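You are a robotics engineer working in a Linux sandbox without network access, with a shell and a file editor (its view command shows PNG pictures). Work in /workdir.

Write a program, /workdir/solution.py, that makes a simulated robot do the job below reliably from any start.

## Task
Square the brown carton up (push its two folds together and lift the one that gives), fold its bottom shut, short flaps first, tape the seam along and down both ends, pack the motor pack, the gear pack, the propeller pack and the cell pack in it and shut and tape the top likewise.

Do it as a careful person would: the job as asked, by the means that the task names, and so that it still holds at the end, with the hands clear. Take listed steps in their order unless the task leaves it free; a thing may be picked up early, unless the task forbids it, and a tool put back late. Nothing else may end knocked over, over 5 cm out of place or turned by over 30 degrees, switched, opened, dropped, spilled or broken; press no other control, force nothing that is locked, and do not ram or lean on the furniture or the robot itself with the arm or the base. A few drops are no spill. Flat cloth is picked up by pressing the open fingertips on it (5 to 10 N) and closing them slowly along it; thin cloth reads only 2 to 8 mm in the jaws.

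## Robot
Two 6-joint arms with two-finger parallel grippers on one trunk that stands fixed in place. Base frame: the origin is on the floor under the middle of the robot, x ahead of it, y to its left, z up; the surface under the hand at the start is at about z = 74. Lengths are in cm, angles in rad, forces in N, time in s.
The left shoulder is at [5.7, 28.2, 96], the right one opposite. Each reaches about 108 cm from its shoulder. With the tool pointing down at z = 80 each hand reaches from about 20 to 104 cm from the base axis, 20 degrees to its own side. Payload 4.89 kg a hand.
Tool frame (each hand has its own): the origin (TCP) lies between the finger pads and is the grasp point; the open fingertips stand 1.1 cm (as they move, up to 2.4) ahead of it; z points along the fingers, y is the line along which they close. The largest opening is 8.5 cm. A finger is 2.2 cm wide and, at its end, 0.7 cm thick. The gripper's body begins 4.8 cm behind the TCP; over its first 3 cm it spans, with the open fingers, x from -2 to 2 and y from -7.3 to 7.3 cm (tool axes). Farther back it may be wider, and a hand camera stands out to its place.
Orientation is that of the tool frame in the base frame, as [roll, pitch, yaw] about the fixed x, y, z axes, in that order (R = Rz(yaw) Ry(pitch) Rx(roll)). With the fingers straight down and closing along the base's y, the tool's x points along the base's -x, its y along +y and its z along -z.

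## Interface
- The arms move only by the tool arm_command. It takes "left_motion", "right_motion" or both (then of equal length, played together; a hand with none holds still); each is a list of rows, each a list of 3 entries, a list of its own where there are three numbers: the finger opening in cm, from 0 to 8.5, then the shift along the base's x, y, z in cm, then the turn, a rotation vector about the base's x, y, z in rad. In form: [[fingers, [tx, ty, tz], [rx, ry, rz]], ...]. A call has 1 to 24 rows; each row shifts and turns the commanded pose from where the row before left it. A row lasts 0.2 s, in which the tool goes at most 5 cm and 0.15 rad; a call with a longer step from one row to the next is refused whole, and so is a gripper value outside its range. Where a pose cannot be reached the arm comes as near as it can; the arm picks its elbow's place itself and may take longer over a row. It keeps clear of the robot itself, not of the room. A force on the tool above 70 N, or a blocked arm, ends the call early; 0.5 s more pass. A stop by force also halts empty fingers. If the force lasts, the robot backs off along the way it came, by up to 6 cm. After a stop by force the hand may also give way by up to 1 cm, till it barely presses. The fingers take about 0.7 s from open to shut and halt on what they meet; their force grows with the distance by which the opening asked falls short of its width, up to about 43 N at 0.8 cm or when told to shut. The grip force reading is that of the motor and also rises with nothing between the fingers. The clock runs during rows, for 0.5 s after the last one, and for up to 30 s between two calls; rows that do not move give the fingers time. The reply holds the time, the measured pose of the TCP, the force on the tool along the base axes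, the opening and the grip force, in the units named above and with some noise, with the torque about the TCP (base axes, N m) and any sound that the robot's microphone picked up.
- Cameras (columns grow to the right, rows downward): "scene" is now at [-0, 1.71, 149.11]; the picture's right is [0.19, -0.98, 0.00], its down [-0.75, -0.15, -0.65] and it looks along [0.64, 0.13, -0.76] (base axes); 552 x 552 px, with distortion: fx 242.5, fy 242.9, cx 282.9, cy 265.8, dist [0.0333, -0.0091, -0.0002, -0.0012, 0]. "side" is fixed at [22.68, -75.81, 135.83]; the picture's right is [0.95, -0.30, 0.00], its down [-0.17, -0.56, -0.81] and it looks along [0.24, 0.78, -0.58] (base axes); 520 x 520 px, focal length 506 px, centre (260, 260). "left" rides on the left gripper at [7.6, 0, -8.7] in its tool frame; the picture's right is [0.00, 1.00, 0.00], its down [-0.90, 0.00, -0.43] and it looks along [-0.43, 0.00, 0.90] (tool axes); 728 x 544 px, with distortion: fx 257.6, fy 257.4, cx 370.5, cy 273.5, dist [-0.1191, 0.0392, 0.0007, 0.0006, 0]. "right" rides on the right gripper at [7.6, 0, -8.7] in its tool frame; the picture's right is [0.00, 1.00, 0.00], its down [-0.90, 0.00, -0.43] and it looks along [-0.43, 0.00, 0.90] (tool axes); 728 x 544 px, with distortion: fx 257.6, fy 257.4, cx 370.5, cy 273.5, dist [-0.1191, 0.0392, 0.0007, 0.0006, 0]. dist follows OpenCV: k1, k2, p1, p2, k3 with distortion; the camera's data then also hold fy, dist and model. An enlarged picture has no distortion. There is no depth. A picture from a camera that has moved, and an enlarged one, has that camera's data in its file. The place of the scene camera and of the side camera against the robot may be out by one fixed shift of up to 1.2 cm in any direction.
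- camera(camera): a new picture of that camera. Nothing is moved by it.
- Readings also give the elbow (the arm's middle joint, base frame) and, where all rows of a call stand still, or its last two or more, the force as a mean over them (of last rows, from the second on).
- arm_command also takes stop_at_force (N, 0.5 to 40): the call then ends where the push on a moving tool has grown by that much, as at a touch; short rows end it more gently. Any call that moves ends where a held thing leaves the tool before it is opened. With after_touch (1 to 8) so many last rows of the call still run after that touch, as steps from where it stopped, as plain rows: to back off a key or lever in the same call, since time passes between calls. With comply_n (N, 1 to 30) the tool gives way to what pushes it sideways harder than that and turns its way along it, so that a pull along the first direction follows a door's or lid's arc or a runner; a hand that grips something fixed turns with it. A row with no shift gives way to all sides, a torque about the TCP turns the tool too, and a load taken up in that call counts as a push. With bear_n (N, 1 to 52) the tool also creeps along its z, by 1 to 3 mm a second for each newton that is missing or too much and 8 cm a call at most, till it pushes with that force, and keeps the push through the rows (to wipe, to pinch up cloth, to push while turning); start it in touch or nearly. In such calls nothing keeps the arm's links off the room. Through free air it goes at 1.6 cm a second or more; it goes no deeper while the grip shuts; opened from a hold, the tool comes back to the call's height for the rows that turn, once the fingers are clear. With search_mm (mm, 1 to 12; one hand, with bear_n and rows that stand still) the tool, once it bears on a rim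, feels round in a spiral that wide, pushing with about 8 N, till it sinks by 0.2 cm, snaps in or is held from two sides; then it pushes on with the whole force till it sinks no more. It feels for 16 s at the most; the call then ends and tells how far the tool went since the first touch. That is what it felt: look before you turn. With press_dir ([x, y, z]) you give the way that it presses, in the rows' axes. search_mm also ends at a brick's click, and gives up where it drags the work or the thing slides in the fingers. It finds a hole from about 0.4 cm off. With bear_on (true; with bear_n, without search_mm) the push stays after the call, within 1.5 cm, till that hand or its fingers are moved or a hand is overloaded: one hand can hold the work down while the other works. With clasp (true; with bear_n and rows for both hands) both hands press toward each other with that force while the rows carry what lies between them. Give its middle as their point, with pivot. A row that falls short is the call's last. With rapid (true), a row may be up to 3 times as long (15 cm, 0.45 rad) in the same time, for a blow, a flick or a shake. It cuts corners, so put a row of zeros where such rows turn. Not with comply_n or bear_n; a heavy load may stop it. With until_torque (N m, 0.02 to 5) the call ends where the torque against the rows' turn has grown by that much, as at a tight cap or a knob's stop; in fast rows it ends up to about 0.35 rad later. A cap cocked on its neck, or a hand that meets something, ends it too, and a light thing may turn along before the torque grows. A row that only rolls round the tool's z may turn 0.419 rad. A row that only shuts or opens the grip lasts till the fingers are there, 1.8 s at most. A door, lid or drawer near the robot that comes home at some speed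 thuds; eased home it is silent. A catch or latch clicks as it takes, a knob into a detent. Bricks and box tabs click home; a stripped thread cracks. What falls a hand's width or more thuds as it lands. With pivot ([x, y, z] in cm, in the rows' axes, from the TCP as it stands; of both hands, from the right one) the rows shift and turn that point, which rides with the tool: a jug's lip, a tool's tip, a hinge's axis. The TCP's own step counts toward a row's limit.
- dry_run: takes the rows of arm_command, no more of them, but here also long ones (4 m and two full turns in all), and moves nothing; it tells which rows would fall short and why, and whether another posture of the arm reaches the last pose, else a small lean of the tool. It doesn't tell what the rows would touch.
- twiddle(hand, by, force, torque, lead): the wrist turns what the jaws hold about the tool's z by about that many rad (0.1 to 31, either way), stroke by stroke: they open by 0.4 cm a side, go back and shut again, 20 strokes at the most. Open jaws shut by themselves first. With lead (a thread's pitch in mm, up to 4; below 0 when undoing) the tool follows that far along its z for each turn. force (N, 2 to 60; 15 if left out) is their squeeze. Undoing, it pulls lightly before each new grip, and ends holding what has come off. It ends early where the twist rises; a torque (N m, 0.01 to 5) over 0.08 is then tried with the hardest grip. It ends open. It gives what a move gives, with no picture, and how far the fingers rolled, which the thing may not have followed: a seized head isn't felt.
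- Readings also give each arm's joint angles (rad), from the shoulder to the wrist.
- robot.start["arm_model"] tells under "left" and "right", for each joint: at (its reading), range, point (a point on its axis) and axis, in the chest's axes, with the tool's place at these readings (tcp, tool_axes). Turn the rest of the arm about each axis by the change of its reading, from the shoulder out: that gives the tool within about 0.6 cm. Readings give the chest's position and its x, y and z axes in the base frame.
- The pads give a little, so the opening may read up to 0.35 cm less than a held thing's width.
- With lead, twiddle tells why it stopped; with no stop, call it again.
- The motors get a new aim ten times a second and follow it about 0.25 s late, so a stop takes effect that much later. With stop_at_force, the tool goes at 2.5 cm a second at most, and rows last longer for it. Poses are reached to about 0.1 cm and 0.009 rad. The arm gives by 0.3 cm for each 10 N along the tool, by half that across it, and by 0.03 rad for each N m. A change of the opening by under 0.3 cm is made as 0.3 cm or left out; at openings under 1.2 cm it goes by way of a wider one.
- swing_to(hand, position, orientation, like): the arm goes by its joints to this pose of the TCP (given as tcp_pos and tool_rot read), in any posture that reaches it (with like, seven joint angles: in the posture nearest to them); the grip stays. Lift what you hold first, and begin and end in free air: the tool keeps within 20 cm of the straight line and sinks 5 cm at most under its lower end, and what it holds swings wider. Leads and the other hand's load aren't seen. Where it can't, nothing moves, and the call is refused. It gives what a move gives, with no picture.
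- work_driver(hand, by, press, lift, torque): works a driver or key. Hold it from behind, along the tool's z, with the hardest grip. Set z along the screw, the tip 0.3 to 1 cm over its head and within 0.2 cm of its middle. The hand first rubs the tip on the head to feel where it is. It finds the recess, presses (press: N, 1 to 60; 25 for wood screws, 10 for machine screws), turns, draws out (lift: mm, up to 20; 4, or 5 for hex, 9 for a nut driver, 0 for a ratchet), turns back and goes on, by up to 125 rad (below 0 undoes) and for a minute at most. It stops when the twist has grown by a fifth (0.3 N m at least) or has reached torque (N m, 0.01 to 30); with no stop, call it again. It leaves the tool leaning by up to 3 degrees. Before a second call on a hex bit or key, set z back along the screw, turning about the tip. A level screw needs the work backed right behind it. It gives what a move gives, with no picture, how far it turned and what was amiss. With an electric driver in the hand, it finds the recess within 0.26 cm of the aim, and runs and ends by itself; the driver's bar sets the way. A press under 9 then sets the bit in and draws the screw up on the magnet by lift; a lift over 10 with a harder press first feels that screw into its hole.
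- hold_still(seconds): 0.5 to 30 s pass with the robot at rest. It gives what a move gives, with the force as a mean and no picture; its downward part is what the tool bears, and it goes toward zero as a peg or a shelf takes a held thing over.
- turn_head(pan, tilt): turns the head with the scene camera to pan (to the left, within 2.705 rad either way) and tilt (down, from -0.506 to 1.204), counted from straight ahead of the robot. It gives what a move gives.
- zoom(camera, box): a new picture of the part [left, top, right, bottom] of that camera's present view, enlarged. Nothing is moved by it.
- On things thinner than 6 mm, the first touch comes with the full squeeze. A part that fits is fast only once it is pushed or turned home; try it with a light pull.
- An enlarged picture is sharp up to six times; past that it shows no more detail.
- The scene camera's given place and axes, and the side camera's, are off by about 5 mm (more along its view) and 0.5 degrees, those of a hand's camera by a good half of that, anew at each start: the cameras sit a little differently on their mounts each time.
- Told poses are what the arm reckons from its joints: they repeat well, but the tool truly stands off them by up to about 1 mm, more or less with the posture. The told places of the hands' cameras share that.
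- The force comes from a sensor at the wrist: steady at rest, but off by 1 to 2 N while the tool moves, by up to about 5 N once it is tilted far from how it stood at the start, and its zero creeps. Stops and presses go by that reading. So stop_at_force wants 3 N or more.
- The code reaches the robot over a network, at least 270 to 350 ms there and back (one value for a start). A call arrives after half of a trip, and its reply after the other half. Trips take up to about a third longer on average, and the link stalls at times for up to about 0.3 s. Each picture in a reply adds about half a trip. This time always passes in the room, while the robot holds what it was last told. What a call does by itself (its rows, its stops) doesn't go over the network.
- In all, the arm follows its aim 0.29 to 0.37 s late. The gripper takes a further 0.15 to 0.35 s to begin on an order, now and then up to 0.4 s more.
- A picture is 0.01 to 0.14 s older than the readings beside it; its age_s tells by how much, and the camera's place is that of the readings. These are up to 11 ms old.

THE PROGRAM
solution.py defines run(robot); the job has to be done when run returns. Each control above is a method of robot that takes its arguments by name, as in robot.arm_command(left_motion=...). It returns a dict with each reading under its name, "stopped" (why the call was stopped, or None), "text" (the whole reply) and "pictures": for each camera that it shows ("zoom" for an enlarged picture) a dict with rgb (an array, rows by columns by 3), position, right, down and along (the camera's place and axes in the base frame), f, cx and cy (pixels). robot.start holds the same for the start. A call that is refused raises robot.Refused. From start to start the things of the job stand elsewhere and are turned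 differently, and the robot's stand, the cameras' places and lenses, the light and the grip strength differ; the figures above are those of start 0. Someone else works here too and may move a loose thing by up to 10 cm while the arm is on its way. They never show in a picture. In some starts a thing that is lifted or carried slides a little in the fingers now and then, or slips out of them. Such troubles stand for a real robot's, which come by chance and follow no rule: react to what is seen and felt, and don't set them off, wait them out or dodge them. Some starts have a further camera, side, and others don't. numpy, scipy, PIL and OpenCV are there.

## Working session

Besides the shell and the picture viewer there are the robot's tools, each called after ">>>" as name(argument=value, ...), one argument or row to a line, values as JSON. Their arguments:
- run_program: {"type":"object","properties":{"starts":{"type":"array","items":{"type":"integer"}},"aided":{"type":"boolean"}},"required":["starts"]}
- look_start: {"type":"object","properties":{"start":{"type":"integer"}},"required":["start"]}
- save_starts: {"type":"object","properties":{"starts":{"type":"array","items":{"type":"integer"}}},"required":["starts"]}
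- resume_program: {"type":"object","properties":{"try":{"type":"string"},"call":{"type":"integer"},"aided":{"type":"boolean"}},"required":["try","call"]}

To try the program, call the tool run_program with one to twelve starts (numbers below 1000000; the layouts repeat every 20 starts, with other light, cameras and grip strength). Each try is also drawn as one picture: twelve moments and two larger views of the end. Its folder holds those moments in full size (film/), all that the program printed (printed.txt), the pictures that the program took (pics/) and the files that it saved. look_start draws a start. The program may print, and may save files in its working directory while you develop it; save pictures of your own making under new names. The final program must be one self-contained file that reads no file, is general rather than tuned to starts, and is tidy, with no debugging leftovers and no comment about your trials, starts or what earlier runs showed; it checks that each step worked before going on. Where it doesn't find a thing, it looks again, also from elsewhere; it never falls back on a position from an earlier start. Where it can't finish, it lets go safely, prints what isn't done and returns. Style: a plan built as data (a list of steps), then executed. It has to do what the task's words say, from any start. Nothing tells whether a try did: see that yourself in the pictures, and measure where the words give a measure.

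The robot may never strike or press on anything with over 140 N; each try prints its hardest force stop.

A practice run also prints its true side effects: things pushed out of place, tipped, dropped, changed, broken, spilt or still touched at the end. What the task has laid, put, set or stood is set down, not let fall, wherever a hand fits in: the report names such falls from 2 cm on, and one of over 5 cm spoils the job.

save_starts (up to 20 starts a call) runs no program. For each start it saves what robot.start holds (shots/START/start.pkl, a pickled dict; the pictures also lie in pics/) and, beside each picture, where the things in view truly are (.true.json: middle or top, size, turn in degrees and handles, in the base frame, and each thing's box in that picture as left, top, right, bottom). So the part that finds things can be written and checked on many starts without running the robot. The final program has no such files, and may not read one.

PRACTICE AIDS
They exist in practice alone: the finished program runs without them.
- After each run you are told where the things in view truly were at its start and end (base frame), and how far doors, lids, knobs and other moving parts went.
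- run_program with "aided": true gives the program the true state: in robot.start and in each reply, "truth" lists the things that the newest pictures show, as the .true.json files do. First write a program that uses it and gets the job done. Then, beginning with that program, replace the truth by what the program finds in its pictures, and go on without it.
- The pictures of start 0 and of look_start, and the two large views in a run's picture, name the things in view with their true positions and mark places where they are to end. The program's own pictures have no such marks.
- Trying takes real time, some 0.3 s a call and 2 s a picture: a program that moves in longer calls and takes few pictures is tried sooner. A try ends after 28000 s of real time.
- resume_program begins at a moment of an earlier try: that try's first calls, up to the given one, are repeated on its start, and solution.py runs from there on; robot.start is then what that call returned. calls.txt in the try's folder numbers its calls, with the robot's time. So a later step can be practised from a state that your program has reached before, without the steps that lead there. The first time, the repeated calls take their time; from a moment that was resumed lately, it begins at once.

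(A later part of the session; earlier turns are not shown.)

```bash
cd /workdir && cat src/c_ways.py src/e_plan.py
```

```text
# ------------------------------------------------------------------ the hands' ways
#
# The carton's frame lies on the table under its middle, with x along its long walls, toward
# the left hand. The left hand works on the +x and +y sides, the right hand on the other two.

END = {"left": 1, "right": -1}
HALF_LENGTH, HALF_WIDTH, BOARD, FLAP = 10.5, 7.5, 0.35, 7.5
SHORT_HINGE, LONG_HINGE = 4.2, 4.55
LYING, BOTTOM_UP, UPRIGHT = 7.85, 12.15, 4.73    # the height of the walls' middle
OPEN = 8.5


def squaring_legs(flat, lean):
    """The left hand backs the fold that stays; a finger of the right one lifts the fold that gives."""
    def left(x, z, tilt=0):
        return touching(flat, (x, 0, z), leaning(0, tilt), 6, -1.1)

    def right(x, z, yaw=0):
        attitude = spin("z", -yaw) @ spin("x", lean + (15 - lean) * yaw / 180) @ leaning(180, 0)
        return touching(flat, (x, -0.4, z), attitude, 7.5, -1.1, -3.75)

    def staying_fold(angle):
        return 18.1 - 15 * min(1, 1 - cos(angle))

    def giving_fold(angle, stays_at):
        below = 0.1 + 0.9 * np.clip(angle / 45 - 1, 0, 1)
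        x = stays_at - 21.2 - 0.5 * sin(angle) - 15 * cos(angle) + min(0, below * cos(angle) / sin(angle))
        return x, 15 * sin(angle) - below

    lift = {"left": [], "right": []}
    for angle, squeeze, tilt, yaw in ((6, 0.8, 0, 0), (10, 0.65, 0, 0), (15, 0.5, 0, 0), (20, 0.35, 0, 0),
                                      (30, 0.2, 0, 0), (45, 0, 0, 0), (55, 0, 5, 0), (60, 0, 10, 30),
                                      (65, 0, 15, 60), (70, 0, 20, 90), (80, 0, 28, 90), (90, 0, 35, 90),
                                      (98, 0, 43, 90), (110, 0, 45, 90)):
        height = 0.25 + 2.2 * sin(tilt)
        slope = height * cos(angle) / sin(angle) if tilt else 0
        x, z = giving_fold(angle, staying_fold(angle))
        lift["left"].append(left(staying_fold(angle) - squeeze - slope, height, tilt))
        lift["right"].append(right(x + squeeze, z, yaw))
    low = 0.25 + 0.65 * sin(lean)
    return {"above": {"left": [left(19.3, 9)], "right": [right(-19.3, 9)]},
            "down": {"left": [left(19.3, 0.25)], "right": [right(-19.3, low)]},
            "squeeze": {"left": [left(17.2, 0.25)], "right": [right(-17.2, low)]},
            "lift": {hand: keys[:5] for hand, keys in lift.items()},
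            "raise": {hand: keys[5:] for hand, keys in lift.items()},
            "make room": {"left": [left(6.1, 2.5, 45), left(13, 9, 40), left(23, 18, 15)]},
            "overbend": {"right": [right(*giving_fold(*at), 90) for at in ((118, 4.5), (126, 6), (134, 8), (136, 10.8))]},
            "ease": {"right": [right(*giving_fold(angle, 10.5), 90) for angle in np.linspace(132, 96, 10)]
                     + [right(-11, 16, 90), right(-15, 22, 90)]}}


def clasp_key(hand, body, gap, lean, swing):
    """Two fingertips at an end wall of the carton, whose body frame lies in the walls' middle."""
    attitude = spin("x", swing) @ leaning(90 - 90 * END[hand], lean)
    return touching(body, (END[hand] * (HALF_LENGTH + gap), 0, 0), attitude, 6, -1.1)


def carry_bodies(start, end):
    """The body frames through which the carton is lifted, rolled about its length and set down."""
    a, b, roll = spot_of(start.pose), spot_of(end.pose), 90 * (end.turns - start.turns)
    b[2] = a[2] + (b[2] - a[2] + 180) % 360 - 180

    def body(share):
        frame = spin("x", roll * share)
        lowest = carried(frame, start.outline())[:, 2].min()
        return place(*(a + (b - a) * share)) @ shift(z=2.5 - lowest) @ frame

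    return ([start.pose @ shift(z=start.height)] + [body(share) for share in np.linspace(0, 1, 10 if roll else 4)]
            + [end.pose @ shift(z=end.height + 0.1) @ spin("x", roll)])


def carry_legs(bodies, grips):
    """The grips are each hand's lean off its end wall, and its swing about the carton's length halfway."""
    roll = math.degrees(math.atan2(bodies[-1][2, 1], bodies[-1][2, 2]))

    def both(*stations):
        return {hand: [clasp_key(hand, body, gap, lean, swing - roll / 2) for body, gap in stations]
                for hand, lean, swing in zip(HANDS, grips[::2], grips[1::2])}

    def off(leg):
        return {hand: [backed(keys[0], 7)] for hand, keys in leg.items()}

    return {"above": off(both((bodies[0], 4))), "beside": both((bodies[0], 4)), "near": both((bodies[0], 0.8)),
            "clasp": both((bodies[0], 0)), "carry": both(*((body, 0) for body in bodies[1:])),
            "let go": both((bodies[-1], 1.5)), "leave": off(both((bodies[-1], 4)))}


def short_flap_legs(carton, height):
    """Both hands fold the short flaps, pushing along one line so that the carton does not turn.

    The open left hand then rights itself, which puts a finger on each flap.
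    """
    hinges = carton @ shift(z=height + SHORT_HINGE)

    def point(hand, angle, off, y=-2.0, radius=5.8):
        return END[hand] * (HALF_LENGTH - radius * sin(angle) + off * cos(angle)), y, radius * cos(angle) + off * sin(angle)

    def left(angle, y=-2.0, tilt=35, lean=0, press=0.0):
        off = 0.2 + 0.35 * abs(cos(angle + tilt)) + 1.1 * sin(lean) - press
        return touching(hinges, point("left", angle, off, y), spin("y", tilt) @ leaning(90, lean), OPEN, y=OPEN / 2 + 0.35)

    def right(angle, press=0.0):
        off = 0.2 + 1.1 * abs(cos(angle + 35)) - press
        return touching(hinges, point("right", angle, off), leaning(195, 35), 0)

    angles = (0, 14, 28, 42, 56, 70, 84)
    return {"above": {"left": [raised(left(-18), 7)], "right": [raised(right(-18), 7)]},
            "down": {"left": [left(-18)], "right": [right(-18)]},
            "fold": {"left": [left(angle) for angle in angles] + [left(88)],
                     "right": [right(angle) for angle in angles] + [right(90, 0.4)]},
            "take over": {"left": [left(88, 0.5, 24, 4), left(88, 2.2, 10, 12), left(90, 2.2, 0, 12, 0.35)]},
            "leave": {"right": [backed(right(90), 4), raised(backed(right(90), 14), 4)]}}


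def long_flap_legs(carton, height, right_lean=42, left_lean=42, yaw=-30):
    """A flap is led round by its edge, pressed toward its hinge, so that the carton does not slide.

    The left hand keeps the short flaps down till the first long one covers them, and ends with
    a finger on each long flap.
    """
    hinges = carton @ shift(z=height + LONG_HINGE)

    def key(hand, angle, radius, lean, x=0.0, off=0.2):
        along, opening, bearing, finger = (-9, 7, 90 + yaw, -3.8) if hand == "left" else (6, 4, -90, 0)
        y = HALF_WIDTH - radius * sin(angle) + off * cos(angle)
        point = along, END[hand] * y, radius * cos(angle) + off * sin(angle)
        return touching(hinges, point, leaning(bearing, lean), opening, x, finger)

    def near(hand):
        return [key(hand, 0, 12, 25, off=3.5), key(hand, 0, 8.7, 25, off=1.1)]

    def by_edge(hand, lean):
        return [key(hand, angle, 7.71 - press, 25 + (lean - 25) * share) for angle, press, share in (
            (0, 0.35, 0), (6, 0.35, 0), (12, 0.35, 0), (20, 0.3, 0.1), (30, 0.25, 0.3), (40, 0.2, 0.6), (50, 0.1, 0.9))]

    def by_face(hand, lean, radius):
        keys = [key(hand, angle, at, lean, 1.1) for angle, at in ((58, 6.2), (72, 3.1 + radius / 2), (85, radius))]
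        return keys + [key(hand, 90, radius, lean, 1.1, -0.2)]

    short_hold = touching(hinges, (0, 3, 11), leaning(90, 12), OPEN, 1.1)
    pressed = by_face("right", right_lean, 4.5)[-1]
    return {"first above": {"right": near("right")[:1]},
            "first": {"right": near("right")[1:] + by_edge("right", right_lean)},
            "make room": {"left": [short_hold, near("left")[0]]},
            "first down": {"right": by_face("right", right_lean, 4.5)},
            "second": {"left": near("left")[1:] + by_edge("left", left_lean) + by_face("left", left_lean, 5.6)},
            "leave": {"right": [raised(pressed, 2), raised(backed(pressed, 8), 5)]}}


GUN_AXIS, ROLLER, ROLLER_RADIUS = 2.9, (23.55, -3.35), 1.2
GUN_BALLS = np.array([[-4.3, 0, GUN_AXIS, 1.9], [-1, 0, GUN_AXIS, 1.9], [19.5, -1, GUN_AXIS, 2.9], [23, -2.5, GUN_AXIS, 2.7]]
                     + [[*middle, 2.9] for middle in ring((13.05, 2.65, GUN_AXIS), 2.9, 6)])
TAPE_LEG = 5.8
WALL = HALF_LENGTH + BOARD / 2 + ROLLER_RADIUS


def gun_grasp(lean):
    """The hand's pose in the gun's frame: on the handle, close to the roll, leaning away from it."""
    return shift(5.3 - 2.4 * sin(lean), 0, GUN_AXIS + 0.5) @ leaning(180, lean)


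def gun_load(grasp):
    return np.column_stack([carried(np.linalg.inv(grasp), GUN_BALLS[:, :3]), GUN_BALLS[:, 3]])


def standing_keys(gun, grasp, draw, turn):
    """The gun is stood up, so that it hangs from the fingers. Its nose stays just off the table meanwhile."""
    return [(gun @ shift(4.5 - draw * share, 0, 0.8 + 20.3 * sin(72 * share)) @ spin("z", turn * share)
             @ spin("y", 72 * share) @ shift(-4.5) @ grasp, 0.0) for share in np.linspace(0, 1, 9)]


def taping_key(top, grasp, x, z, pitch):
    """The roller's axis at (x, z) of the carton's top frame, the handle so steeply ahead of it."""
    gun = top @ shift(x, 0, z) @ spin("y", pitch) @ spin("x", 90) @ shift(-ROLLER[0], -ROLLER[1], -GUN_AXIS)
    return gun @ grasp, 0.0


def lane_hold_key(top):
    """The left hand on the flap beside the tape's lane."""
    return touching(top, (-2, 5.7, 0), leaning(90, 40), 3, 1.1)


def taping_outline(top, grasp):
    """The taping in a few keys, for planning."""
    rolling = [(14, 4, 87), (13, -TAPE_LEG, 95), (WALL, 0.5, 95), (5, 1.2, 70)]
    ending = [(-3, 1.2, 70), (-10.9, 1.2, 45), (-WALL, -0.3, 35), (-WALL, -TAPE_LEG, 35),
              (-WALL - 2, -TAPE_LEG, 53), (-WALL - 3, 4, 55)]
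    return [{"right": [taping_key(top, grasp, *at) for at in rolling]}, {"left": [lane_hold_key(top)]},
            {"right": [taping_key(top, grasp, *at) for at in ending]}]


def top_of(carton, height):
    return carton @ shift(z=height + LONG_HINGE + BOARD / 2)


def pack_grasp(height, width, depth):
    """The hand's pose in a pack's frame, with the fingertips so deep below its top."""
    return shift(z=height - depth + finger_reach(width)) @ leaning(0, 0)


def gun_bodies(gun):
    roll = [(normal, normal * 5.3) for normal in ring((0, 0, 0), 1, 8)] + [(Z, Z * 5.8)]
    return [solid(gun @ shift(13.05, 2.65), roll), block(gun @ shift(1), 14, 3, 4.5), block(gun @ shift(21, -1.5), 8, 7, 5.6)]


def leaflet_body(leaflet):
    return solid(leaflet, [((-26.5, 0, 13.4), (0, 0, 0)), ((26.5, 0, 6), (20, 0, 0)), (Y, Y * 21), (-Y, -Y * 21),
                           (Z, Z * 26.5), (-X, (0, 0, 0))])


# ------------------------------------------------------------------ the plan

class Step:
    """After a failure these hands withdraw, and the plan goes on so many steps further back."""

    def __init__(self, what, action, *arguments, hands=HANDS, back=0):
        self.what, self.action, self.arguments, self.hands, self.back = what, action, arguments, hands, back


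def closing(end):
    return [Step(f"fold the {end}'s short flaps", Job.fold_short_flaps),
            Step(f"fold the {end}'s long flaps", Job.fold_long_flaps, back=1),
            Step(f"take the tape gun for the {end}", Job.take_gun, hands=["right"]),
            Step(f"tape the {end}", Job.tape, hands=["right"], back=1),
            Step(f"put the tape gun back after the {end}", Job.put_gun_back, hands=["right"]),
            Step(f"check the {end}'s tape", Job.check_tape, back=3)]


PLAN = [
    Step("find the things", Job.survey),
    Step("choose where to work", Job.choose_places),
    Step("square the carton up", Job.square_up),
    Step("turn it bottom up", Job.carry, "turning", 1),
    Step("set it down to work on", Job.carry, "work", 0),
    *closing("bottom"),
    Step("take the carton to where it can be turned", Job.carry, "turning", 0),
    Step("lay it on its side", Job.carry, "turning", 1),
    Step("stand it upright", Job.carry, "turning", 1),
    Step("set it down to pack", Job.carry, "work", 0),
    Step("find the packs", Job.find_packs),
    Step("pack the motor pack", Job.pack, "motor pack", 1, None, hands=["left"]),
    Step("pack the gear pack", Job.pack, "gear pack", -1, None, hands=["left"]),
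    Step("pack the propeller pack", Job.pack, "propeller pack", 1, "motor pack", hands=["left"]),
    Step("pack the cell pack", Job.pack, "cell pack", -1, "gear pack", hands=["left"]),
    *closing("top"),
    Step("take the hands clear", Job.go_home),
]
TRIES = 4


def run(robot):
    job, number, failures = Job(robot), 0, [0] * len(PLAN)
    while number < len(PLAN):
        step = PLAN[number]
        try:
            step.action(job, *step.arguments)
            number += 1
        except (Failure, robot.Refused) as failure:
            print(f"Could not {step.what}: {failure}.")
            failures[number] += 1
            if failures[number] == TRIES:
                print("Not done: " + "; ".join(left.what for left in PLAN[number:]) + ".")
                return
            job.withdraw(step.hands)
            number -= step.back
    print("Done.")
```

```bash
cd /workdir && sed -n 1,280p src/d_job.py
```

```text
# ------------------------------------------------------------------ the carton's states

class Carton:
    """Where the carton is, how often it has been rolled by a quarter, and how many pairs of flaps are folded."""

    def __init__(self, pose, turns=None, folds=0):
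        self.pose, self.turns, self.folds = pose, turns, folds
        self.stages = min(folds, 2), max(folds - 2, 0)
        bottom, top = (UPRIGHT if stage == 2 else BOTTOM_UP for stage in self.stages)
        self.front, self.back, self.height, self.over = {
            None: (12.1, 12.1, 0, 1.3), 0: (bottom, top, LYING, LYING), 1: (LYING, LYING, top, bottom),
            2: (top, bottom, LYING, LYING), 3: (LYING, LYING, bottom, top)}[turns]
        self.length = 36.2 if turns is None else 21.7

    def at(self, pose, quarters=0, folds=0):
        return Carton(pose, self.turns + quarters if quarters else self.turns, self.folds + folds)

    def body(self):
        frame = self.pose @ shift(y=(self.front - self.back) / 2)
        return block(frame, self.length, self.front + self.back, self.height + self.over)

    def outline(self):
        """Points on its outline, in the frame that lies in the middle of its walls."""
        return np.array([(x * self.length / 2, y, z) for x in (-1, 0, 1) for y in (self.front, 0, -self.back)
                         for z in (self.over, -self.height)])

    def looks(self):
        """The ways in which it may look. Just squared up, it still leans a little."""
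        if self.turns is None:
            return [flat_carton_look()]
        looks = []
        for angle in (72, 79, 86) if self.turns == 0 else (90,):
            lean = shift(z=self.height * sin(angle))
            lean[0, 2], lean[2, 2] = -cos(angle), sin(angle)
            looks.append(carton_look(self.stages).placed(lean @ spin("x", 90 * self.turns)))
        return looks

    def find(self, views, reach, swing, step, share):
        return max((look.find(views, self.pose, reach, swing, step, share=share) for look in self.looks()),
                   key=lambda found: found[1])


# ------------------------------------------------------------------ the tape gun at work

class Roller:
    """Leads the gun by what its roller feels. A station is (x, z, pitch) in the frame of the carton's top.

    The tape sticks where the roller bears on it with some 4 N, and is heard to rip off the roll then.
    """

    def __init__(self, arms, top, grasp):
        self.arms, self.top, self.grasp, self.at, self.free = arms, top, grasp, None, np.zeros(3)

    def move(self, *stations, step=0.8):
        self.arms.follow({"right": [taping_key(self.top, self.grasp, *at) for at in stations]}, step, 0.07)
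        self.at = vec(*stations[-1])

    def push(self, normal):
        """The force with which a face bears on the roller; its normal is given as (x, z)."""
        return ((self.arms.force("right") - self.free) @ self.top[:3, :3])[::2] @ normal

    def corrected(self, station, normal, force, stiffness):
        """The station, set deeper or less deep by what the push now lacks."""
        return vec(*station) - np.append(normal, 0) * np.clip((force - self.push(normal)) / stiffness, -0.35, 0.35)

    def settle(self, normal, force, stiffness):
        for _ in range(12):
            if self.push(normal) > force - 1:
                return
            self.move(self.corrected(self.at, normal, force, stiffness))
        raise Failure("the roller found nothing firm to bear on")

    def tape_wall(self, end, start, stop, pitch):
        """Begins in the air, just off the end wall."""
        normal, self.free = vec(end, 0), self.arms.force("right")
        for force in (6, 7.5, 9):
            self.arms.sounds.clear()
            self.move((end * WALL, start, pitch))
            self.settle(normal, force, 9)
            for z in np.linspace(start, stop, 4)[1:]:
                self.move(self.corrected((self.at[0], z, pitch), normal, force, 25))
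            if "rip" in self.arms.sounds:
                return
            self.move((end * (WALL + 0.6), stop, pitch), (end * (WALL + 0.6), start, pitch), step=1.5)
        raise Failure("the tape did not take hold on the carton's end")

    def climb(self):
        """Goes on up the first wall till the roller is over its edge."""
        for z in np.arange(ROLLER_RADIUS, 4, 0.4):
            self.move((self.at[0], z, 93))
            if self.push(vec(1, 0)) < 3:
                self.move((HALF_LENGTH - 0.5, z - 0.1, 90))
                return
        raise Failure("the roller did not get over the carton's edge")

    def tape_top(self, *stations):
        normal = vec(0, 1)
        self.arms.sounds.clear()
        for x, pitch in stations:
            self.settle(normal, 6.5, 25)
            self.move(self.corrected((x, self.at[1], pitch), normal, 9, 45), step=1.0)
        if "rip" not in self.arms.sounds:
            raise Failure("the tape did not stick to the flaps")

    def cut(self):
        """Steepens the gun till its blade parts the tape, and takes it off the carton."""
        x, z, _ = self.at
        for pitch in (43, 49, 55, 61, 68):
            self.move((x - (pitch - 43) / 25, z, pitch))
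            if "snap" in self.arms.sounds:
                self.move((x - 3, z, pitch), (x - 4, 4, 55), step=2.5)
                return
        raise Failure("the tape was not cut")


# ------------------------------------------------------------------ the job

HOME = {"left": (shift(42, 36, 120) @ leaning(180, 15), OPEN), "right": (shift(40, -48, 120) @ leaning(180, 15), OPEN)}
LIKE = 0.28    # the least fit of a look that counts as the thing
USUAL_GRIPS, GRIP_SPREAD = (33, -10, 33, 12), (2.5, 15, 2.5, 15)
USUAL_GUN, GUN_SPREAD = (26, 0, -15), (9, 6, 30)    # the hand's lean; how the gun is drawn back and turned


def viewing_key(point, distance, bearing, lean):
    """The key from which the hand's camera sees a point from so far, beside the fingers."""
    return shift(*point) @ leaning(bearing, lean) @ shift(distance * sin(8) - 7.6, 0, 8.7 - distance * cos(8)), OPEN


def first_keys(leg):
    return {hand: keys[0] for hand, keys in leg.items()}


def last_keys(legs, keys):
    return {hand: way[-1] for hand, way in moments(legs, keys).items()}


def apart(pose, other, radius):
    """How far points at that radius move between two poses."""
    by, turn = difference(pose, other)
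    return np.linalg.norm(by) + radius * np.linalg.norm(turn)


class Job:
    def __init__(self, robot):
        self.robot, self.arms = robot, Arms(robot)
        self.things, self.places, self.carton, self.grasp = {}, {}, None, None
        self.mounts, self.unloaded = {hand: (np.zeros(3), 0.0) for hand in HANDS}, None

    # ---- seeing

    def views(self, *cameras):
        arms = self.arms
        balls, views = {}, []
        for hand in HANDS:
            centres, radii = balls_of(hand, joints_for(hand, arms.pose(hand)[None]), vec(arms.width(hand)), arms.loads[hand])
            balls[hand] = np.column_stack([centres[0], radii])
        for camera in cameras:
            in_the_way = np.vstack([balls[hand][:WRIST_BALLS if hand == camera else None] for hand in HANDS])
            hulls = gripper_hulls(arms.pose(camera), arms.width(camera)) if camera in HANDS else ()
            views.append(View(self.robot.camera(camera=camera)["pictures"][camera], in_the_way, hulls))
            if camera in HANDS:
                views[-1].position -= arms.pose(camera)[:3, :3] @ self.mounts[camera][0]
        return views

    def calibrate(self, hand, picture):
        """The fingertips in a hand's picture show how far its camera is from where it is told to be."""
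        pose = self.arms.pose(hand)
        seen, fit = fingertips_look(self.arms.width(hand)).find([View(picture)], pose, 1.0, 0, 0.16, rise=1.2)
        if fit > max(LIKE, self.mounts[hand][1]):
            self.mounts[hand] = carried(np.linalg.inv(pose), seen[:3, 3]), fit

    def fixtures(self, gun=True):
        bodies = [leaflet_body(self.things["leaflet"]), block(self.things["tray"], 19, 25, 3.8)]
        return bodies + (gun_bodies(self.things[GUN]) if gun and not self.arms.holds("right") else [])

    def travel(self, goals, *pace):
        self.arms.travel(goals, self.fixtures() + [self.carton.body()], *pace)

    def go_and_view(self, hands, point, distance, bearings, lean, leeway=45):
        """Views of a point from these hands, each from about its bearing."""
        def keys(*settings):
            return {hand: viewing_key(point, distance, *settings[2 * i:2 * i + 2]) for i, hand in enumerate(hands)}

        bodies = self.fixtures() + [self.carton.body()]
        settings, _ = search(lambda *settings: room_along([{hand: [key] for hand, key in keys(*settings).items()}],
                                                          self.arms.keys, bodies),
                             [value for bearing in bearings for value in (bearing, lean)], [leeway, 10] * len(hands), 5, 30)
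        self.travel(keys(*settings))
        return self.views(*hands)

    def survey(self):
        arms = self.arms
        for hand in HANDS:
            self.calibrate(hand, self.robot.start["pictures"][hand])
        arms.follow({hand: [raised(key, max(0, 114 - key[0][2, 3]))] for hand, key in arms.keys.items()}, 4.9)
        arms.travel(HOME, [block(place(130, 0, 0), 180, 300, 28)])
        wanted = {"flat": (flat_carton_look(), place(60, -20, 90), 42, 100, 1.5),
                  "tray": (tray_look(), place(60, 15, 0), 35, 90, 2),
                  "leaflet": (leaflet_look(), place(75, -10, 0), 40, 70, 2.5),
                  GUN: (LOOKS[GUN], place(65, -55, 0), 45, 100, 1.5)}
        for pan in (-0.2, -0.6, 0.2):
            self.robot.turn_head(pan=pan, tilt=0.9)
            views = self.views("scene", *HANDS)
            for name, (look, *search_range) in list(wanted.items()):
                pose, fit = look.find(views[:1], *search_range)
                if fit > LIKE:
                    closer, fit = look.find(views[1:], pose, 3, 5, 0.6)
                    self.things[name] = closer if fit > LIKE else pose
                    del wanted[name]
            if not wanted:
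                self.carton = Carton(self.things.pop("flat"))
                before = place(*spot_of(self.carton.pose) * (1, 1, 0) - (20, 0, 0))
                self.things["edge"], _ = table_edge_look().find(views, before, 20, 70, 3)
                return
        raise Failure("not found: " + ", ".join(wanted))

    def see_carton(self, free=HANDS):
        """Looks at the carton from where the hands are; if that is not clear, the free ones look from higher up."""
        carton = self.carton
        pose, fit = carton.find(self.views(*HANDS), 6, 15, 1.0, 0.15)
        if fit < LIKE or apart(pose, carton.pose, 10) > 4:
            middle = carton.pose[:3, 3] + Z * (carton.height + carton.over)
            bearings = [yaw_of(carton.pose) + 90 - 90 * END[hand] for hand in free]
            pose, fit = carton.find(self.go_and_view(free, middle, 38, bearings, 20), 14, 45, 1.2, 0.25)
            if fit < 0.8 * LIKE:
                raise Failure("the carton is not to be seen as it should be")
        self.carton = carton.at(pose)
        return apart(pose, carton.pose, 10)

    def see_thing(self, name, hand):
        """Looks from where the hand is, then from above the thing's last place, then all over the table."""
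        look, known = LOOKS[name], self.things[name]
        middle = shift(*look.marks[:, :3].mean(0) * (1, 1, 0))

        def from_above(pose):
            views = self.go_and_view([hand], (pose @ middle)[:3, 3], 38, [180], 0)
            return look.find(views, pose @ middle, 24, 180, 1.5 if name == GUN else 1.0)

        pose, fit = look.find(self.views(hand), known, 3, 10, 0.5, share=0.4)
        if fit < LIKE or apart(pose, known, 5) > 2.8:
            pose, fit = from_above(known)
        if fit < 0.9 * LIKE:
            self.travel({hand: HOME[hand]})
            self.robot.turn_head(pan=math.atan2(known[1, 3], known[0, 3]), tilt=0.9)
            pose, fit = from_above(look.find(self.views("scene"), known, 45, 180, 2)[0])
        if fit < 0.9 * LIKE:
            raise Failure(f"the {name} is not to be seen")
        self.things[name] = pose
        return apart(pose @ middle, known @ middle, 0)

    def approach(self, legs_for, see):
        """Goes to where the legs begin, and again till a look from there shows nothing new."""
        for _ in range(4):
            self.travel(first_keys(next(iter(legs_for().values()))))
            if see() < 2:
                return legs_for()
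        raise Failure("what the hands went for is not where they looked for it")

    # ---- choosing places

    def standing_room(self, carton):
        """The carton's room among the other things, and on the table."""
        points = carried(carton.pose @ shift(z=carton.height), carton.outline())
        return vec(distance_to(self.fixtures(), points).min() - 1,
                   carried(np.linalg.inv(self.things["edge"]), points)[:, 0].min() + 1)

    def standing_up_room(self, gun, grasp, carton, keys, draw, turn):
        way = standing_keys(gun, grasp, draw, turn)
        return room_along([{"right": [raised(way[0], 8), *way[::2]]}], keys, self.fixtures(gun=False) + [carton.body()],
                          {"right": gun_load(grasp)})

    def working_room(self, x, y, yaw, gun_lean, *standing):
        pose, grasp = place(x, y, yaw), gun_grasp(gun_lean)
        bodies, holding = self.fixtures(gun=False), {"right": gun_load(grasp)}
        room = [self.standing_room(Carton(pose, 1)) - 2,
                self.standing_up_room(self.things[GUN], grasp, Carton(pose, 1, 2), HOME, *standing)]
        for height in (BOTTOM_UP, UPRIGHT):
            legs = [*short_flap_legs(pose, height).values(), *long_flap_legs(pose, height).values()]
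```

```bash
cd /workdir && sed -n 281,530p src/d_job.py; cat dev/tail.py dev/build.py dev/off.py
```

```text
            room += [room_along(legs, HOME, bodies),
                     room_along(taping_outline(top_of(pose, height), grasp), last_keys(legs, HOME), bodies, holding)]
        return np.concatenate(room)

    def carrying_room(self, start, end, grips):
        bodies = carry_bodies(start, end)
        points = np.vstack([carried(body, start.outline()) for body in bodies])
        return np.append(room_along(carry_legs(bodies, grips).values(), HOME, self.fixtures()),
                         distance_to(self.fixtures(), points).min() - 1)

    def turning_room(self, x, y, yaw, *grips):
        stances = [Carton(place(x, y, yaw), turns, 2) for turns in (1, 2, 3)]
        return np.concatenate([self.standing_room(stance) for stance in stances]
                              + [self.carrying_room(stances[i], stances[i + 1], grips[4 * i:4 * i + 4]) for i in (0, 1)])

    def choose_places(self):
        settings, room = search(self.working_room, (49, -21, 57, *USUAL_GUN), (8, 10, 15, *GUN_SPREAD))
        self.places["work"] = place(*settings[:3])
        settings, other_room = search(self.turning_room, (*settings[:2], 92, *USUAL_GRIPS * 2), (7, 9, 15, *GRIP_SPREAD * 2), 10)
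        self.places["turning"] = place(*settings[:3])
        if min(room, other_room) < -1.5:
            raise Failure("there is no room to work on the carton")

    # ---- squaring and turning

    def square_up(self):
        def legs_for():
            pose = self.carton.pose
            (lean,), _ = search(lambda lean: room_along(squaring_legs(pose, lean).values(), HOME, self.fixtures()),
                                [15], [5], 3, 6)
            return squaring_legs(pose, lean)

        legs = self.approach(legs_for, self.see_carton)
        for name, step in (("above", 3), ("down", 2.5), ("squeeze", 0.5), ("lift", 0.6), ("raise", 1.3),
                           ("make room", 4), ("overbend", 1.5), ("ease", 1.2)):
            self.arms.follow(legs[name], step)
        self.carton = Carton(self.carton.pose, 0)

    def carry(self, where, quarters):
        arms, pose = self.arms, self.places[where]

        def legs_for():
            start, end = self.carton, self.carton.at(pose, quarters)
            grips, _ = search(lambda *grips: self.carrying_room(start, end, grips), USUAL_GRIPS, GRIP_SPREAD, 5, 24)
            return carry_legs(carry_bodies(start, end), grips)

        legs = self.approach(legs_for, self.see_carton)
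        arms.follow(legs["beside"])
        free = {hand: arms.force(hand) for hand in HANDS}
        arms.follow(legs["near"], 1.0)
        arms.follow(legs["clasp"], 0.25)
        along = self.carton.pose[:3, 0]
        squeeze = min(END[hand] * (arms.force(hand) - free[hand]) @ along for hand in HANDS)
        if squeeze < 3:
            raise Failure("the hands found no carton between them")
        arms.follow(legs["carry"], 1.8, 0.1)
        self.carton = self.carton.at(pose, quarters)
        arms.follow(legs["let go"], 0.5)
        arms.follow(legs["leave"], 3)

    # ---- folding

    def fold_short_flaps(self):
        arms = self.arms
        legs = self.approach(lambda: short_flap_legs(self.carton.pose, self.carton.height), self.see_carton)
        arms.follow(legs["above"])
        unloaded = arms.force("left")
        for name, step in (("down", 2.5), ("fold", 0.9), ("take over", 1.0)):
            arms.follow(legs[name], step)
        arms.press("left", 7, unloaded)
        arms.follow(legs["leave"])
        self.carton = self.carton.at(self.carton.pose, folds=1)

    def fold_long_flaps(self):
        arms = self.arms
        legs = self.approach(lambda: long_flap_legs(self.carton.pose, self.carton.height), lambda: self.see_carton(["right"]))
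        for name, step in (("first above", 3), ("first", 0.7), ("make room", 3), ("first down", 0.8)):
            arms.follow(legs[name], step)
        self.unloaded = arms.force("left")
        arms.follow(legs["second"], 0.8)
        arms.follow(legs["leave"])
        arms.press("left", 12, self.unloaded)
        self.carton = self.carton.at(self.carton.pose, folds=1)
        self.see_carton(["right"])

    # ---- taping

    def see_grasp(self):
        """Looks at how the gun sits in the fingers now."""
        grasp, fit = grasp_seen(self.views("right")[0], self.arms.pose("right"), self.grasp)
        if fit < 0.35:
            raise Failure("the gun does not sit in the fingers as it should")
        self.grasp, self.arms.loads["right"] = grasp, gun_load(grasp)

    def take_gun(self):
        arms, top = self.arms, top_of(self.carton.pose, self.carton.height)

        def room_of(lean, *standing):
            grasp = gun_grasp(lean)
            return np.append(self.standing_up_room(self.things[GUN], grasp, self.carton, arms.keys, *standing),
                             room_along(taping_outline(top, grasp), arms.keys, self.fixtures(gun=False),
                                        {"right": gun_load(grasp)}))

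        def legs_for():
            (lean, *standing), _ = search(room_of, USUAL_GUN, GUN_SPREAD, 5, 24)
            self.grasp = gun_grasp(lean)
            key = self.things[GUN] @ self.grasp, 6.0
            return {"above": {"right": [raised((key[0], OPEN), 9)]}, "near": {"right": [raised(key, 7)]},
                    "down": {"right": [key]}, "up": {"right": standing_keys(self.things[GUN], self.grasp, *standing)}}

        if arms.holds("right"):
            self.lay_gun_down()
        legs = self.approach(legs_for, lambda: self.see_thing(GUN, "right"))
        arms.follow(legs["near"])
        if arms.follow(legs["down"], 0.5, stop_at_force=10):
            raise Failure("the fingers met something on their way to the gun's handle")
        arms.grip("right", 0)
        if not 1.6 < arms.width("right") < 2.8:
            raise Failure("the fingers did not close on the gun's handle")
        self.see_grasp()
        self.places.setdefault(GUN, arms.pose("right") @ np.linalg.inv(self.grasp))
        self.places[GUN] = place(*spot_of(self.places[GUN]))
        arms.follow(legs["up"], 2, 0.1)
        arms.follow({"right": [raised(arms.keys["right"], 3)]})

    def lay_gun_down(self):
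        arms, home = self.arms, self.places[GUN]
        standing, _ = search(lambda *standing: self.standing_up_room(home, self.grasp, self.carton, arms.keys, *standing),
                             USUAL_GUN[1:], GUN_SPREAD[1:], 4, 20)
        self.travel({"right": raised(standing_keys(home, self.grasp, *standing)[-1], 3)}, 3, 0.1)
        self.see_grasp()
        arms.follow({"right": standing_keys(home, self.grasp, *standing)[::-1]}, 2, 0.1)
        arms.follow({"right": [(shift(z=-0.2) @ home @ self.grasp, 0.0)]}, 0.3, stop_at_force=8)
        arms.release("right", 6)
        self.things[GUN] = home
        arms.follow({"right": [raised((arms.keys["right"][0], OPEN), 9)]})

    def put_gun_back(self):
        """Fetches it first if it lies out of its place."""
        for _ in range(3):
            if self.arms.holds("right"):
                self.lay_gun_down()
            self.see_thing(GUN, "right")
            by, turn = difference(self.places[GUN] @ shift(9), self.things[GUN] @ shift(9))
            if np.linalg.norm(by) < 2.5 and np.linalg.norm(turn) < 0.2:
                return
            self.take_gun()
        raise Failure("the tape gun does not stay in its place")

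    def hold_beside_lane(self, top):
        arms, hold = self.arms, lane_hold_key(top)
        if self.unloaded is None:
            self.travel({"left": raised(hold, 4)})
        arms.follow({"left": [raised(arms.keys["left"], 2.5), raised(hold, 2.5), raised(hold, 0.5)]}, 2.5)
        self.unloaded = arms.force("left")
        arms.follow({"left": [raised(hold, -0.2)]}, 0.4)
        arms.press("left", 8, self.unloaded)

    def tape(self):
        arms, top = self.arms, top_of(self.carton.pose, self.carton.height)
        if self.unloaded is None:
            self.hold_beside_lane(top)
        self.travel({"right": taping_key(top, self.grasp, 14, 4, 87)}, 3, 0.1)
        self.see_grasp()
        roller = Roller(arms, top, self.grasp)
        roller.move((14, 3, 90), (WALL + 1.2, -TAPE_LEG, 95), step=2.5)
        arms.press("left", 12, self.unloaded)
        roller.tape_wall(1, -TAPE_LEG, -0.6, 95)
        roller.climb()
        arms.press("left", 8, self.unloaded)
        roller.tape_top((9.2, 88), (8, 80), (6.5, 74), (5, 70))
        self.hold_beside_lane(top)
        roller.tape_top((2, 70), (-1, 70), (-4, 67), (-7, 57), (-9.8, 47))
        height = roller.at[1]
        roller.move((-11.3, height + 0.2, 45), (-12.2, height - 0.3, 40), (-WALL - 0.7, -0.4, 36), (-WALL - 0.7, -1.2, 35))
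        roller.tape_wall(-1, -1.2, -TAPE_LEG, 35)
        roller.cut()
        arms.follow({"left": [raised(arms.keys["left"], 2), raised(backed(arms.keys["left"], 8), 6)]})
        self.unloaded = None

    def check_tape(self):
        """Each hand looks at its half of the seam and at its end wall, where the tape is redder than the card."""
        top = top_of(self.carton.pose, self.carton.height)
        for hand in HANDS:
            end = END[hand]
            view, = self.go_and_view([hand], carried(top, vec(8 * end, 0, -1)), 26, [yaw_of(top) + 90 - 90 * end], 25, 12)
            top = top_of(self.carton.find([view], 3, 8, 0.8, 0.15)[0], self.carton.height)
            for part, points in (("seam", [(end * x, 0, 0) for x in (0, 3, 6, 9)]), ("end", [(end * 10.7, 0, -z) for z in (2, 3, 4)])):
                left, *lane, right = (view.tints(carried(top, np.array(points) + Y * y)) for y in (-5, -0.8, 0.8, 5))
                if np.mean(abs(np.array(lane) - (left + right) / 2) > 0.05) < 0.8:
                    raise Failure(f"the tape is missing on the {hand} {part}")

    # ---- packing

    def find_packs(self):
        tray = self.things["tray"]
        views = self.go_and_view(["left"], tray[:3, 3], 36, [180], 0)
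        for name in PACKS:
            self.things[name], _ = LOOKS[name].find(views, tray, 20, 90, 1)

    def pack(self, name, end, under):
        arms, (_, length, width, height) = self.arms, PACKS[name]
        grasp = pack_grasp(height, width, height - 0.75)
        floor = 2 * BOARD + (PACKS[under][3] if under else 0)

        def legs_for():
            keys = [(self.things[name] @ shift(z=0.4) @ spin("z", turn) @ grasp, width + 2) for turn in (0, 180)]
            key = max(keys, key=lambda key: merit(room_along([{"left": [key, raised(key, 10)]}], arms.keys, self.fixtures()[:1]))
                      - np.linalg.norm(difference(key[0], laid[0])[1]) / 3)
            return {"above": {"left": [raised(key, 10)]}, "near": {"left": [raised(key, 4)]}, "down": {"left": [key]}}

        laid = self.carton.pose @ shift(4.6 * end, 0, floor) @ spin("z", 90 + 90 * end) @ grasp, width - 0.4
        legs = self.approach(legs_for, lambda: self.see_thing(name, "left"))
        arms.follow(legs["near"])
        if arms.follow(legs["down"], 0.5, stop_at_force=6):
            raise Failure(f"the fingers met something on their way to the {name}")
        arms.grip("left", width - 0.4)
        if arms.width("left") < width - 0.25:
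            raise Failure(f"the fingers did not close on the {name}")
        arms.loads["left"] = np.array([[x, 0, grasp[2, 3] - height / 2, 2.4] for x in (-2, 2)])
        arms.follow({"left": [raised(arms.keys["left"], 6)]}, 3)
        self.travel({"left": raised(laid, 20 - floor)})
        arms.follow({"left": [raised(laid, 3.5)]}, 3)
        arms.follow({"left": [raised(laid, -0.3)]}, 0.4, stop_at_force=4)
        arms.release("left", width + 0.9)
        arms.follow({"left": [raised(arms.keys["left"], 19 - floor)]}, 4)

    # ---- after a failure, and at the end

    def withdraw(self, hands):
        """Opens the hands that hold nothing, and takes them up and away from the work."""
        arms = self.arms
        arms.resume_from_reading(HANDS)
        for hand in hands:
            if hand == "left":
                self.unloaded = None
            if not arms.holds(hand):
                arms.grip(hand, min(OPEN, arms.width(hand) + 1.5))
        arms.follow({hand: [raised(backed(arms.keys[hand], 1.5), 1.5), raised(backed(arms.keys[hand], 4), 9)] for hand in hands}, 2)

    def go_home(self):
        self.travel(HOME)


# ================= development tail
import pickle, base64, time, traceback, inspect
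np.set_printoptions(precision=2, suppress=True, linewidth=200)
class Proxy:
    def __init__(s, robot, n):
        s.r, s.n, s.start, s.Refused, s.T, s.clock = robot, n, robot.start, robot.Refused, {}, robot.start.get('clock', 0)
    def __getattr__(s, name):
        f = getattr(s.r, name)
        def call(**kw):
            r = f(**kw); s.n += 1; s.clock = r.get('clock', s.clock)
            for t in r.get('truth') or []: s.T[t['name'].replace('brown carton ', '')] = dict(t, n=s.n)
            if name == 'arm_command' and VERBOSE:
                fr = [x for x in inspect.stack()[1:4] if x.function not in ('follow', 'grip')][0]
                o = f'  {s.n} {s.clock:.0f}s {fr.function}:{fr.frame.f_locals.get("name", fr.lineno)} r{max(len(v) for k, v in kw.items() if k.endswith("motion"))}'
                for h in HANDS:
                    f3 = np.array(r[h + "_wrist_force"]) @ (JOB.carton.pose[:3, :3] if JOB.carton else np.eye(3))
                    o += f' {h[0].upper() if h + "_motion" in kw else h[0]}[{f3[0]:.1f} {f3[1]:.1f} {f3[2]:.1f}]' + (f'w{r[h + "_gripper_width"]:.2f}' if h + '_motion' in kw else '')
                if fr.function == 'move': o += ' ' + str(np.array(fr.frame.f_locals['stations'][-1], float))
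                if r['stopped']: o += ' STOP ' + r['stopped'][11:60]
                o += ''.join(' ' + l for l in r['text'].splitlines() if l.startswith('heard'))
                if VERBOSE > 1 or r['stopped'] or 'heard' in o: print(o)
            return r
        return call
JOB = None; STEP = [0]
def fresh(): return {k: t for k, t in JOB.robot.T.items() if t['n'] > JOB.robot.n - 4}
def true_error(pose):
    T = fresh(); inv = np.linalg.inv(pose); o = ''
    for k, nm in (('brown carton', 'F'), ('back wall', 'B'), ('left wall', 'L'), ('right wall', 'R')):
        if k in T: o += f" {nm}{carried(inv, np.array(T[k]['centre'], float))}"
    if 'brown carton' in T: o += f" dyaw {(T['brown carton']['yaw'] - yaw_of(pose) + 90) % 180 - 90:.1f}"
    return o + ' ' + ' '.join(sorted(''.join(w[0] for w in k.split()) + f"={t['now']:.0f}" for k, t in T.items() if 'now' in t and abs(t['now']) > 3))
def true_pose(c):
    T = fresh(); f = T.get('brown carton')
    if not f: return None
    y0 = yaw_of(c.pose); yaw = y0 + (f['yaw'] - y0 + 90) % 180 - 90
    if c.turns is None: return place(*f['centre'][:2], yaw) @ shift(-7.5)
    for a, b in (('left wall', 'right wall'), ('brown carton', 'back wall')):
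        if a in T and b in T: return place(*(np.array(T[a]['centre'][:2]) + T[b]['centre'][:2]) / 2, yaw)
    return place(*f['centre'][:2], yaw) @ shift(-1.3 * (c.turns == 0), {1: -7.5, 3: 7.5}.get(c.turns, 0))
_init = View.__init__
def init(self, picture, balls=(), hulls=()):
    _init(self, picture, balls, hulls); self.raw = (dict(picture, rgb=cv2.imencode('.png', np.ascontiguousarray(picture['rgb']))[1]), balls, hulls)
View.__init__ = init
def dump(views, who, tp, a, k):
    c = JOB.carton
    pickle.dump(dict(views=[(dict(v.raw[0], position=v.position), *v.raw[1:]) for v in views], who=who, true=tp, T=fresh(), carton=c and (c.pose, c.turns, c.folds), args=a, kw=k, step=STEP[0], keys=JOB.arms.keys), open(f'see{JOB.robot.n:03d}.pkl', 'wb'))
def brief(v): return '[' + ' '.join(f'{x:.1f}' for x in v) + ']'
_tints = View.tints
def tints(self, points):
    t = _tints(self, points)
    if VERBOSE > 1: print('    tints', t)
    return t
View.tints = tints
_cfind = Carton.find
def cfind(self, views, *a):
    pose, fit = _cfind(self, views, *a); tp = true_pose(self)
    print(f'  {JOB.robot.n} carton {self.turns},{self.folds} moved {brief(spot_of(np.linalg.inv(self.pose) @ pose))} fit {fit:.2f}' + ('' if tp is None else f' err {brief(spot_of(np.linalg.inv(tp) @ pose))} ' + true_error(pose).split('dyaw')[-1].split(' ', 2)[-1]))
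    dump(views, 'carton', tp, a, {})
    return (tp, 1.0) if CHEAT and tp is not None else (pose, fit)
Carton.find = cfind
_find = Look.find
def find(self, views, *a, **k):
    pose, fit = _find(self, views, *a, **k); fr = inspect.stack()[1]; who = fr.function; T = fresh()
    if who == '<genexpr>': return pose, fit
    name = fr.frame.f_locals.get("name", "") or next((k for k, l in LOOKS.items() if l is self), "")
    o = f'  {JOB.robot.n} {who} {name} {brief(spot_of(pose))} fit {fit:.2f}'
    if who == 'calibrate': o = f'  calibrate {(np.linalg.inv(a[0]) @ pose)[:3, 3]} {fit:.2f}'
    elif who != 'survey': dump(views, who + ' ' + name, None, a, k)
    if (name == GUN) and 'blue tape gun' in T:
        t = T['blue tape gun']; o += f" err {brief(spot_of(np.linalg.inv(pose) @ place(*t['centre'][:2], t['yaw']) @ shift(-9.45, -1.7)))}"
    if name in PACKS and name in T:
        t = T[name]; e = spot_of(np.linalg.inv(pose) @ place(*t['centre'][:2], t['yaw'])); e[2] = (e[2] + 90) % 180 - 90; o += f" err {brief(e)}"
    if who != 'survey' or VERBOSE > 1 or fit < 0.3: print(o)
    return pose, fit
Look.find = find
_gs = grasp_seen
def grasp_seen(view, tool, grasp):
    G, fit = _gs(view, tool, grasp); g = grasp @ np.linalg.inv(G); t = fresh().get('blue tape gun')
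    e = brief(carried(np.linalg.inv(tool @ np.linalg.inv(G)), np.array(t['centre'], float)) - (9.45, 1.7, 2.9)) if t else ''
    print(f'  {JOB.robot.n} grasp slide {carried(g, grasp[:3, 3])[0] - grasp[0, 3]:.1f} turn {np.degrees(np.arctan2(-g[2, 0], g[0, 0])):.1f} fit {fit:.2f} err {e}')
    return G, fit
_search = search
def search(room_of, *a, **k):
    s, m = _search(room_of, *a, **k)
    if m < 1 or inspect.stack()[1].function == 'choose_places': print(f'  search {inspect.stack()[1].function} {s.round(0)} room {m:.1f} at {room_of(*s).argmin()}')
    return s, m
def snap(job, size=50, at=None):
    c = job.robot.camera(camera='scene')['pictures']['scene'] if not hasattr(job, 'cam') else job.cam
    job.cam = {k: c[k] for k in ('position', 'right', 'down', 'along', 'f', 'cx', 'cy')}
    d = (job.carton.pose[:3, 3] + Z * 12 if at is None else at) - np.array(c['position']); zc = d @ c['along']
    u, v, k = c['cx'] + c['f'] * (d @ c['right']) / zc, c['cy'] + c['f'] * (d @ c['down']) / zc, c['f'] * size / 2 / zc
    job.robot.zoom(camera='scene', box=[int(max(0, u - k)), int(max(0, v - k)), int(min(551, u + k)), int(min(551, v + k))])
    print(f'  {job.robot.n} snap' + true_error(job.carton.pose))
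_run, _Job = run, Job
class Stop(BaseException): pass
def wrap(number, step):
    action = step.action
    def act(job, *a):
        if number < FIRST and not STEP[0]: return
        if number >= LAST: raise Stop
        STEP[0] = number; print(f'#{number} {step.what} @{job.robot.n} {job.robot.clock:.0f}s')
        try: action(job, *a)
        except Failure:
            if job.carton and VERBOSE: snap(job)
            raise
        if number in SNAPS: snap(job)
        st = {k: v for k, v in job.__dict__.items() if k not in ('robot', 'arms', 'carton', 'cam')}
        st.update(keys=job.arms.keys, loads=job.arms.loads, carton=(job.carton.pose, job.carton.turns, job.carton.folds))
        open(f'state{number + 1}.txt', 'w').write(f'{job.robot.n} ' + base64.b64encode(pickle.dumps(st)).decode())
    step.action = act
def run(robot):
    global JOB, Job
    JOB = job = _Job(Proxy(robot, CALL)); Job = lambda robot: job
    if STATE:
        st = pickle.loads(base64.b64decode(STATE)); job.arms.keys, job.arms.loads = st.pop('keys'), st.pop('loads')
        c = st.pop('carton'); job.carton = Carton(c[0], c[1], c[2] or 0); job.__dict__.update(st)
        for d in (job.things, job.places):
            if 'gun' in d: d[GUN] = d.pop('gun')
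    for number, step in enumerate(PLAN): wrap(number, step)
    try: _run(job.robot)
    except Stop: pass
    except Exception: print(traceback.format_exc()[-900:])
    print(f'END @{job.robot.n} {job.robot.clock:.0f}s')
    if QUIET: print(' ' * 1500)
"""build.py final | dev [run=DIR] [first=N] [last=N] [v=N] [snaps=1,2] [extra=file]"""
import sys,glob
src=''.join(open(f).read() for f in sorted(glob.glob('/workdir/src/*.py')))
if sys.argv[1]=='dev':
    o=dict(a.split('=') for a in sys.argv[2:]); first=int(o.get('first',0)); call,state=0,''
    if first:
        f=glob.glob(f"/workdir/runs/{o['run']}*/**/state{first}.txt",recursive=True)[0]; call,state=open(f).read().split(); print('resume',f.split('/')[3],call)
    sn=o.get('snaps','')
    src+=open('/workdir/dev/tail.py').read()+f"\nQUIET={o.get('quiet',1)}\nCHEAT={o.get('cheat',0)}\nFIRST,LAST,CALL,VERBOSE,SNAPS,STATE={first},{o.get('last',99)},{call},{o.get('v',1)},{'range(2,99)' if sn=='all' else '['+sn+']'},{state!r}\n"
    if 'extra' in o: src+=open('/workdir/dev/'+o['extra']).read()
open('/workdir/solution.py','w').write(src); compile(src,'solution.py','exec')
exec(open('/workdir/dev/vis.py').read())
class Fake:
    def __init__(s,i): s.start=pickle.load(open(f'/workdir/shots/{i}/start.pkl','rb'))
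def job_for(i):
    j=Job(Fake(i)); j.things={k:place(*v) for k,v in pickle.load(open(f'/workdir/dev/lay{i}.pkl','rb')).items()}
    j.carton=Carton(j.things.pop('flat')); j.arms.keys=dict(HOME)
    return j
```

```bash
cd /workdir && python3 dev/build.py dev run=051 first=20 v=1 snaps=all && ls runs | tail -5
```

```text
resume 051_start8 227
047_start8
048_start8
049_start8
050_start8
051_start8
```

>>> resume_program(
  try="051_start8",
  call=227,
  aided=true,
)

```text
start 8: the program ran to its end; ended at 722 s after 100 calls; force stops 0; side effects: kit carton back top is still touched; kit gun is still touched; picture: runs/052_start8/film.png
truly, at the start (base frame, cm): brown carton middle [49.0, -13.7, 74.2], turned -91.0 degrees; motor pack middle [55.6, 19.9, 75.9], turned -20.0 degrees; brown carton inside top [45.0, -13.6, 81.8], turned -91.0 degrees; gear pack middle [52.6, 11.4, 75.7], turned -20.0 degrees; propeller pack middle [67.0, 15.8, 75.6], turned -20.0 degrees; cell pack middle [63.9, 7.4, 76.0], turned -20.0 degrees; brown carton back top flap middle [57.2, -28.8, 75.1], turned to 0.0 degrees (shut 90.0, open 0.0); brown carton right top flap middle [56.7, -31.8, 74.4], turned to -0.0 degrees (shut 90.0, open 0.0); packing tray middle [59.8, 13.6, 74.7], turned -110.0 degrees; brown carton back wall middle [48.8, -28.7, 75.1], turned to 178.0 degrees (shut 90.0, open 0.0); brown carton front top flap middle [57.4, -13.8, 74.2], turned to 0.0 degrees (shut 90.0, open 0.0); carton leaflet middle [84.1, -23.7, 87.3], turned -96.0 degrees; brown carton left top flap middle [57.0, -10.8, 74.8], turned to 0.0 degrees (shut 90.0, open 0.0); brown carton right wall middle [48.7, -31.7, 74.4], turned to 2.0 degrees (shut 90.0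, open 0.0); brown carton left wall middle [49.0, -10.7, 74.8], turned to 2.0 degrees (shut 90.0, open 0.0); brown carton back bottom flap middle [40.4, -28.6, 75.1], turned to 0.0 degrees (shut 90.0, open 0.0)
truly, at the end (base frame, cm): brown carton middle [57.4, -26.4, 78.7], turned -123.0 degrees; brown carton back top flap middle [47.5, -20.6, 83.3], turned to 90.2 degrees (shut 90.0, open 0.0); brown carton back wall middle [44.3, -18.6, 78.7], turned to 92.4 degrees (shut 90.0, open 0.0); brown carton right top flap middle [47.0, -28.2, 82.9], turned to 89.9 degrees (shut 90.0, open 0.0); brown carton front top flap middle [54.2, -24.4, 83.3], turned to 90.1 degrees (shut 90.0, open 0.0); brown carton left top flap middle [54.7, -16.8, 82.9], turned to 89.9 degrees (shut 90.0, open 0.0); blue tape gun middle [58.1, -57.7, 90.5], turned -50.0 degrees; brown carton right wall middle [45.0, -31.4, 78.7], turned to 87.6 degrees (shut 90.0, open 0.0); brown carton left wall middle [56.7, -13.5, 78.7], turned to 87.6 degrees (shut 90.0, open 0.0); carton leaflet middle [84.1, -23.7, 87.3], turned -96.0 degrees; packing tray middle [59.8, 13.6, 74.7], turned -110.0 degrees
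truly, parts that move: brown carton back top flap turns from 90 (shut) to 0 (open) degrees: 0 at the start, 0 to 90.3 on the way, 90.2 at the end; brown carton right top flap turns from 90 (shut) to 0 (open) degrees: -0 at the start, -0 to 93.5 on the way, 89.9 at the end; brown carton back wall turns from 90 (shut) to 0 (open) degrees: 178 at the start, 92.4 to 178 on the way, 92.4 at the end; brown carton front top flap turns from 90 (shut) to 0 (open) degrees: 0 at the start, -13.9 to 90.3 on the way, 90.1 at the end; brown carton left top flap turns from 90 (shut) to 0 (open) degrees: 0 at the start, 0 to 93.3 on the way, 89.9 at the end; brown carton right wall turns from 90 (shut) to 0 (open) degrees: 2 at the start, 2 to 87.6 on the way, 87.6 at the end; brown carton left wall turns from 90 (shut) to 0 (open) degrees: 2 at the start, 2 to 87.6 on the way, 87.6 at the end; brown carton back bottom flap turns from 90 (shut) to 0 (open) degrees: 0 at the start, 0 to 90.3 on the way, 90 at the end
 4.7 ] dyaw 0.4 btf=90 bw=92 ftf=90 ltf=90 lw=88 rtf=90 rw=88
Could not take the tape gun for the top: the gun does not sit in the fingers as it should.
#22 take the tape gun for the top @320 710s
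  322 grasp slide 0.2 turn 9.3 fit 0.13 err [2.1 -0.2 -2.6]
  323 snap F[ 0.09 -7.61  4.7 ] B[-0.62  7.62  4.7 ] L[10.47  0.08  4.7 ] R[-10.91  -0.02   4.7 ] dyaw 0.4 btf=90 bw=92 ftf=90 ltf=90 lw=88 rtf=90 rw=88
Could not take the tape gun for the top: the gun does not sit in the fingers as it should.
#22 take the tape gun for the top @324 717s
  326 grasp slide 0.2 turn 9.1 fit 0.14 err [2.1 -0.2 -2.7]
  327 snap F[ 0.09 -7.61  4.7 ] B[-0.62  7.62  4.7 ] L[10.47  0.08  4.7 ] R[-10.91  -0.02   4.7 ] dyaw 0.4 btf=90 bw=92 ftf=90 ltf=90 lw=88 rtf=90 rw=88
Could not take the tape gun for the top: the gun does not sit in the fingers as it should.
Not done: take the tape gun for the top; tape the top; put the tape gun back after the top; check the top's tape; take the hands clear.
END @327 720s
```

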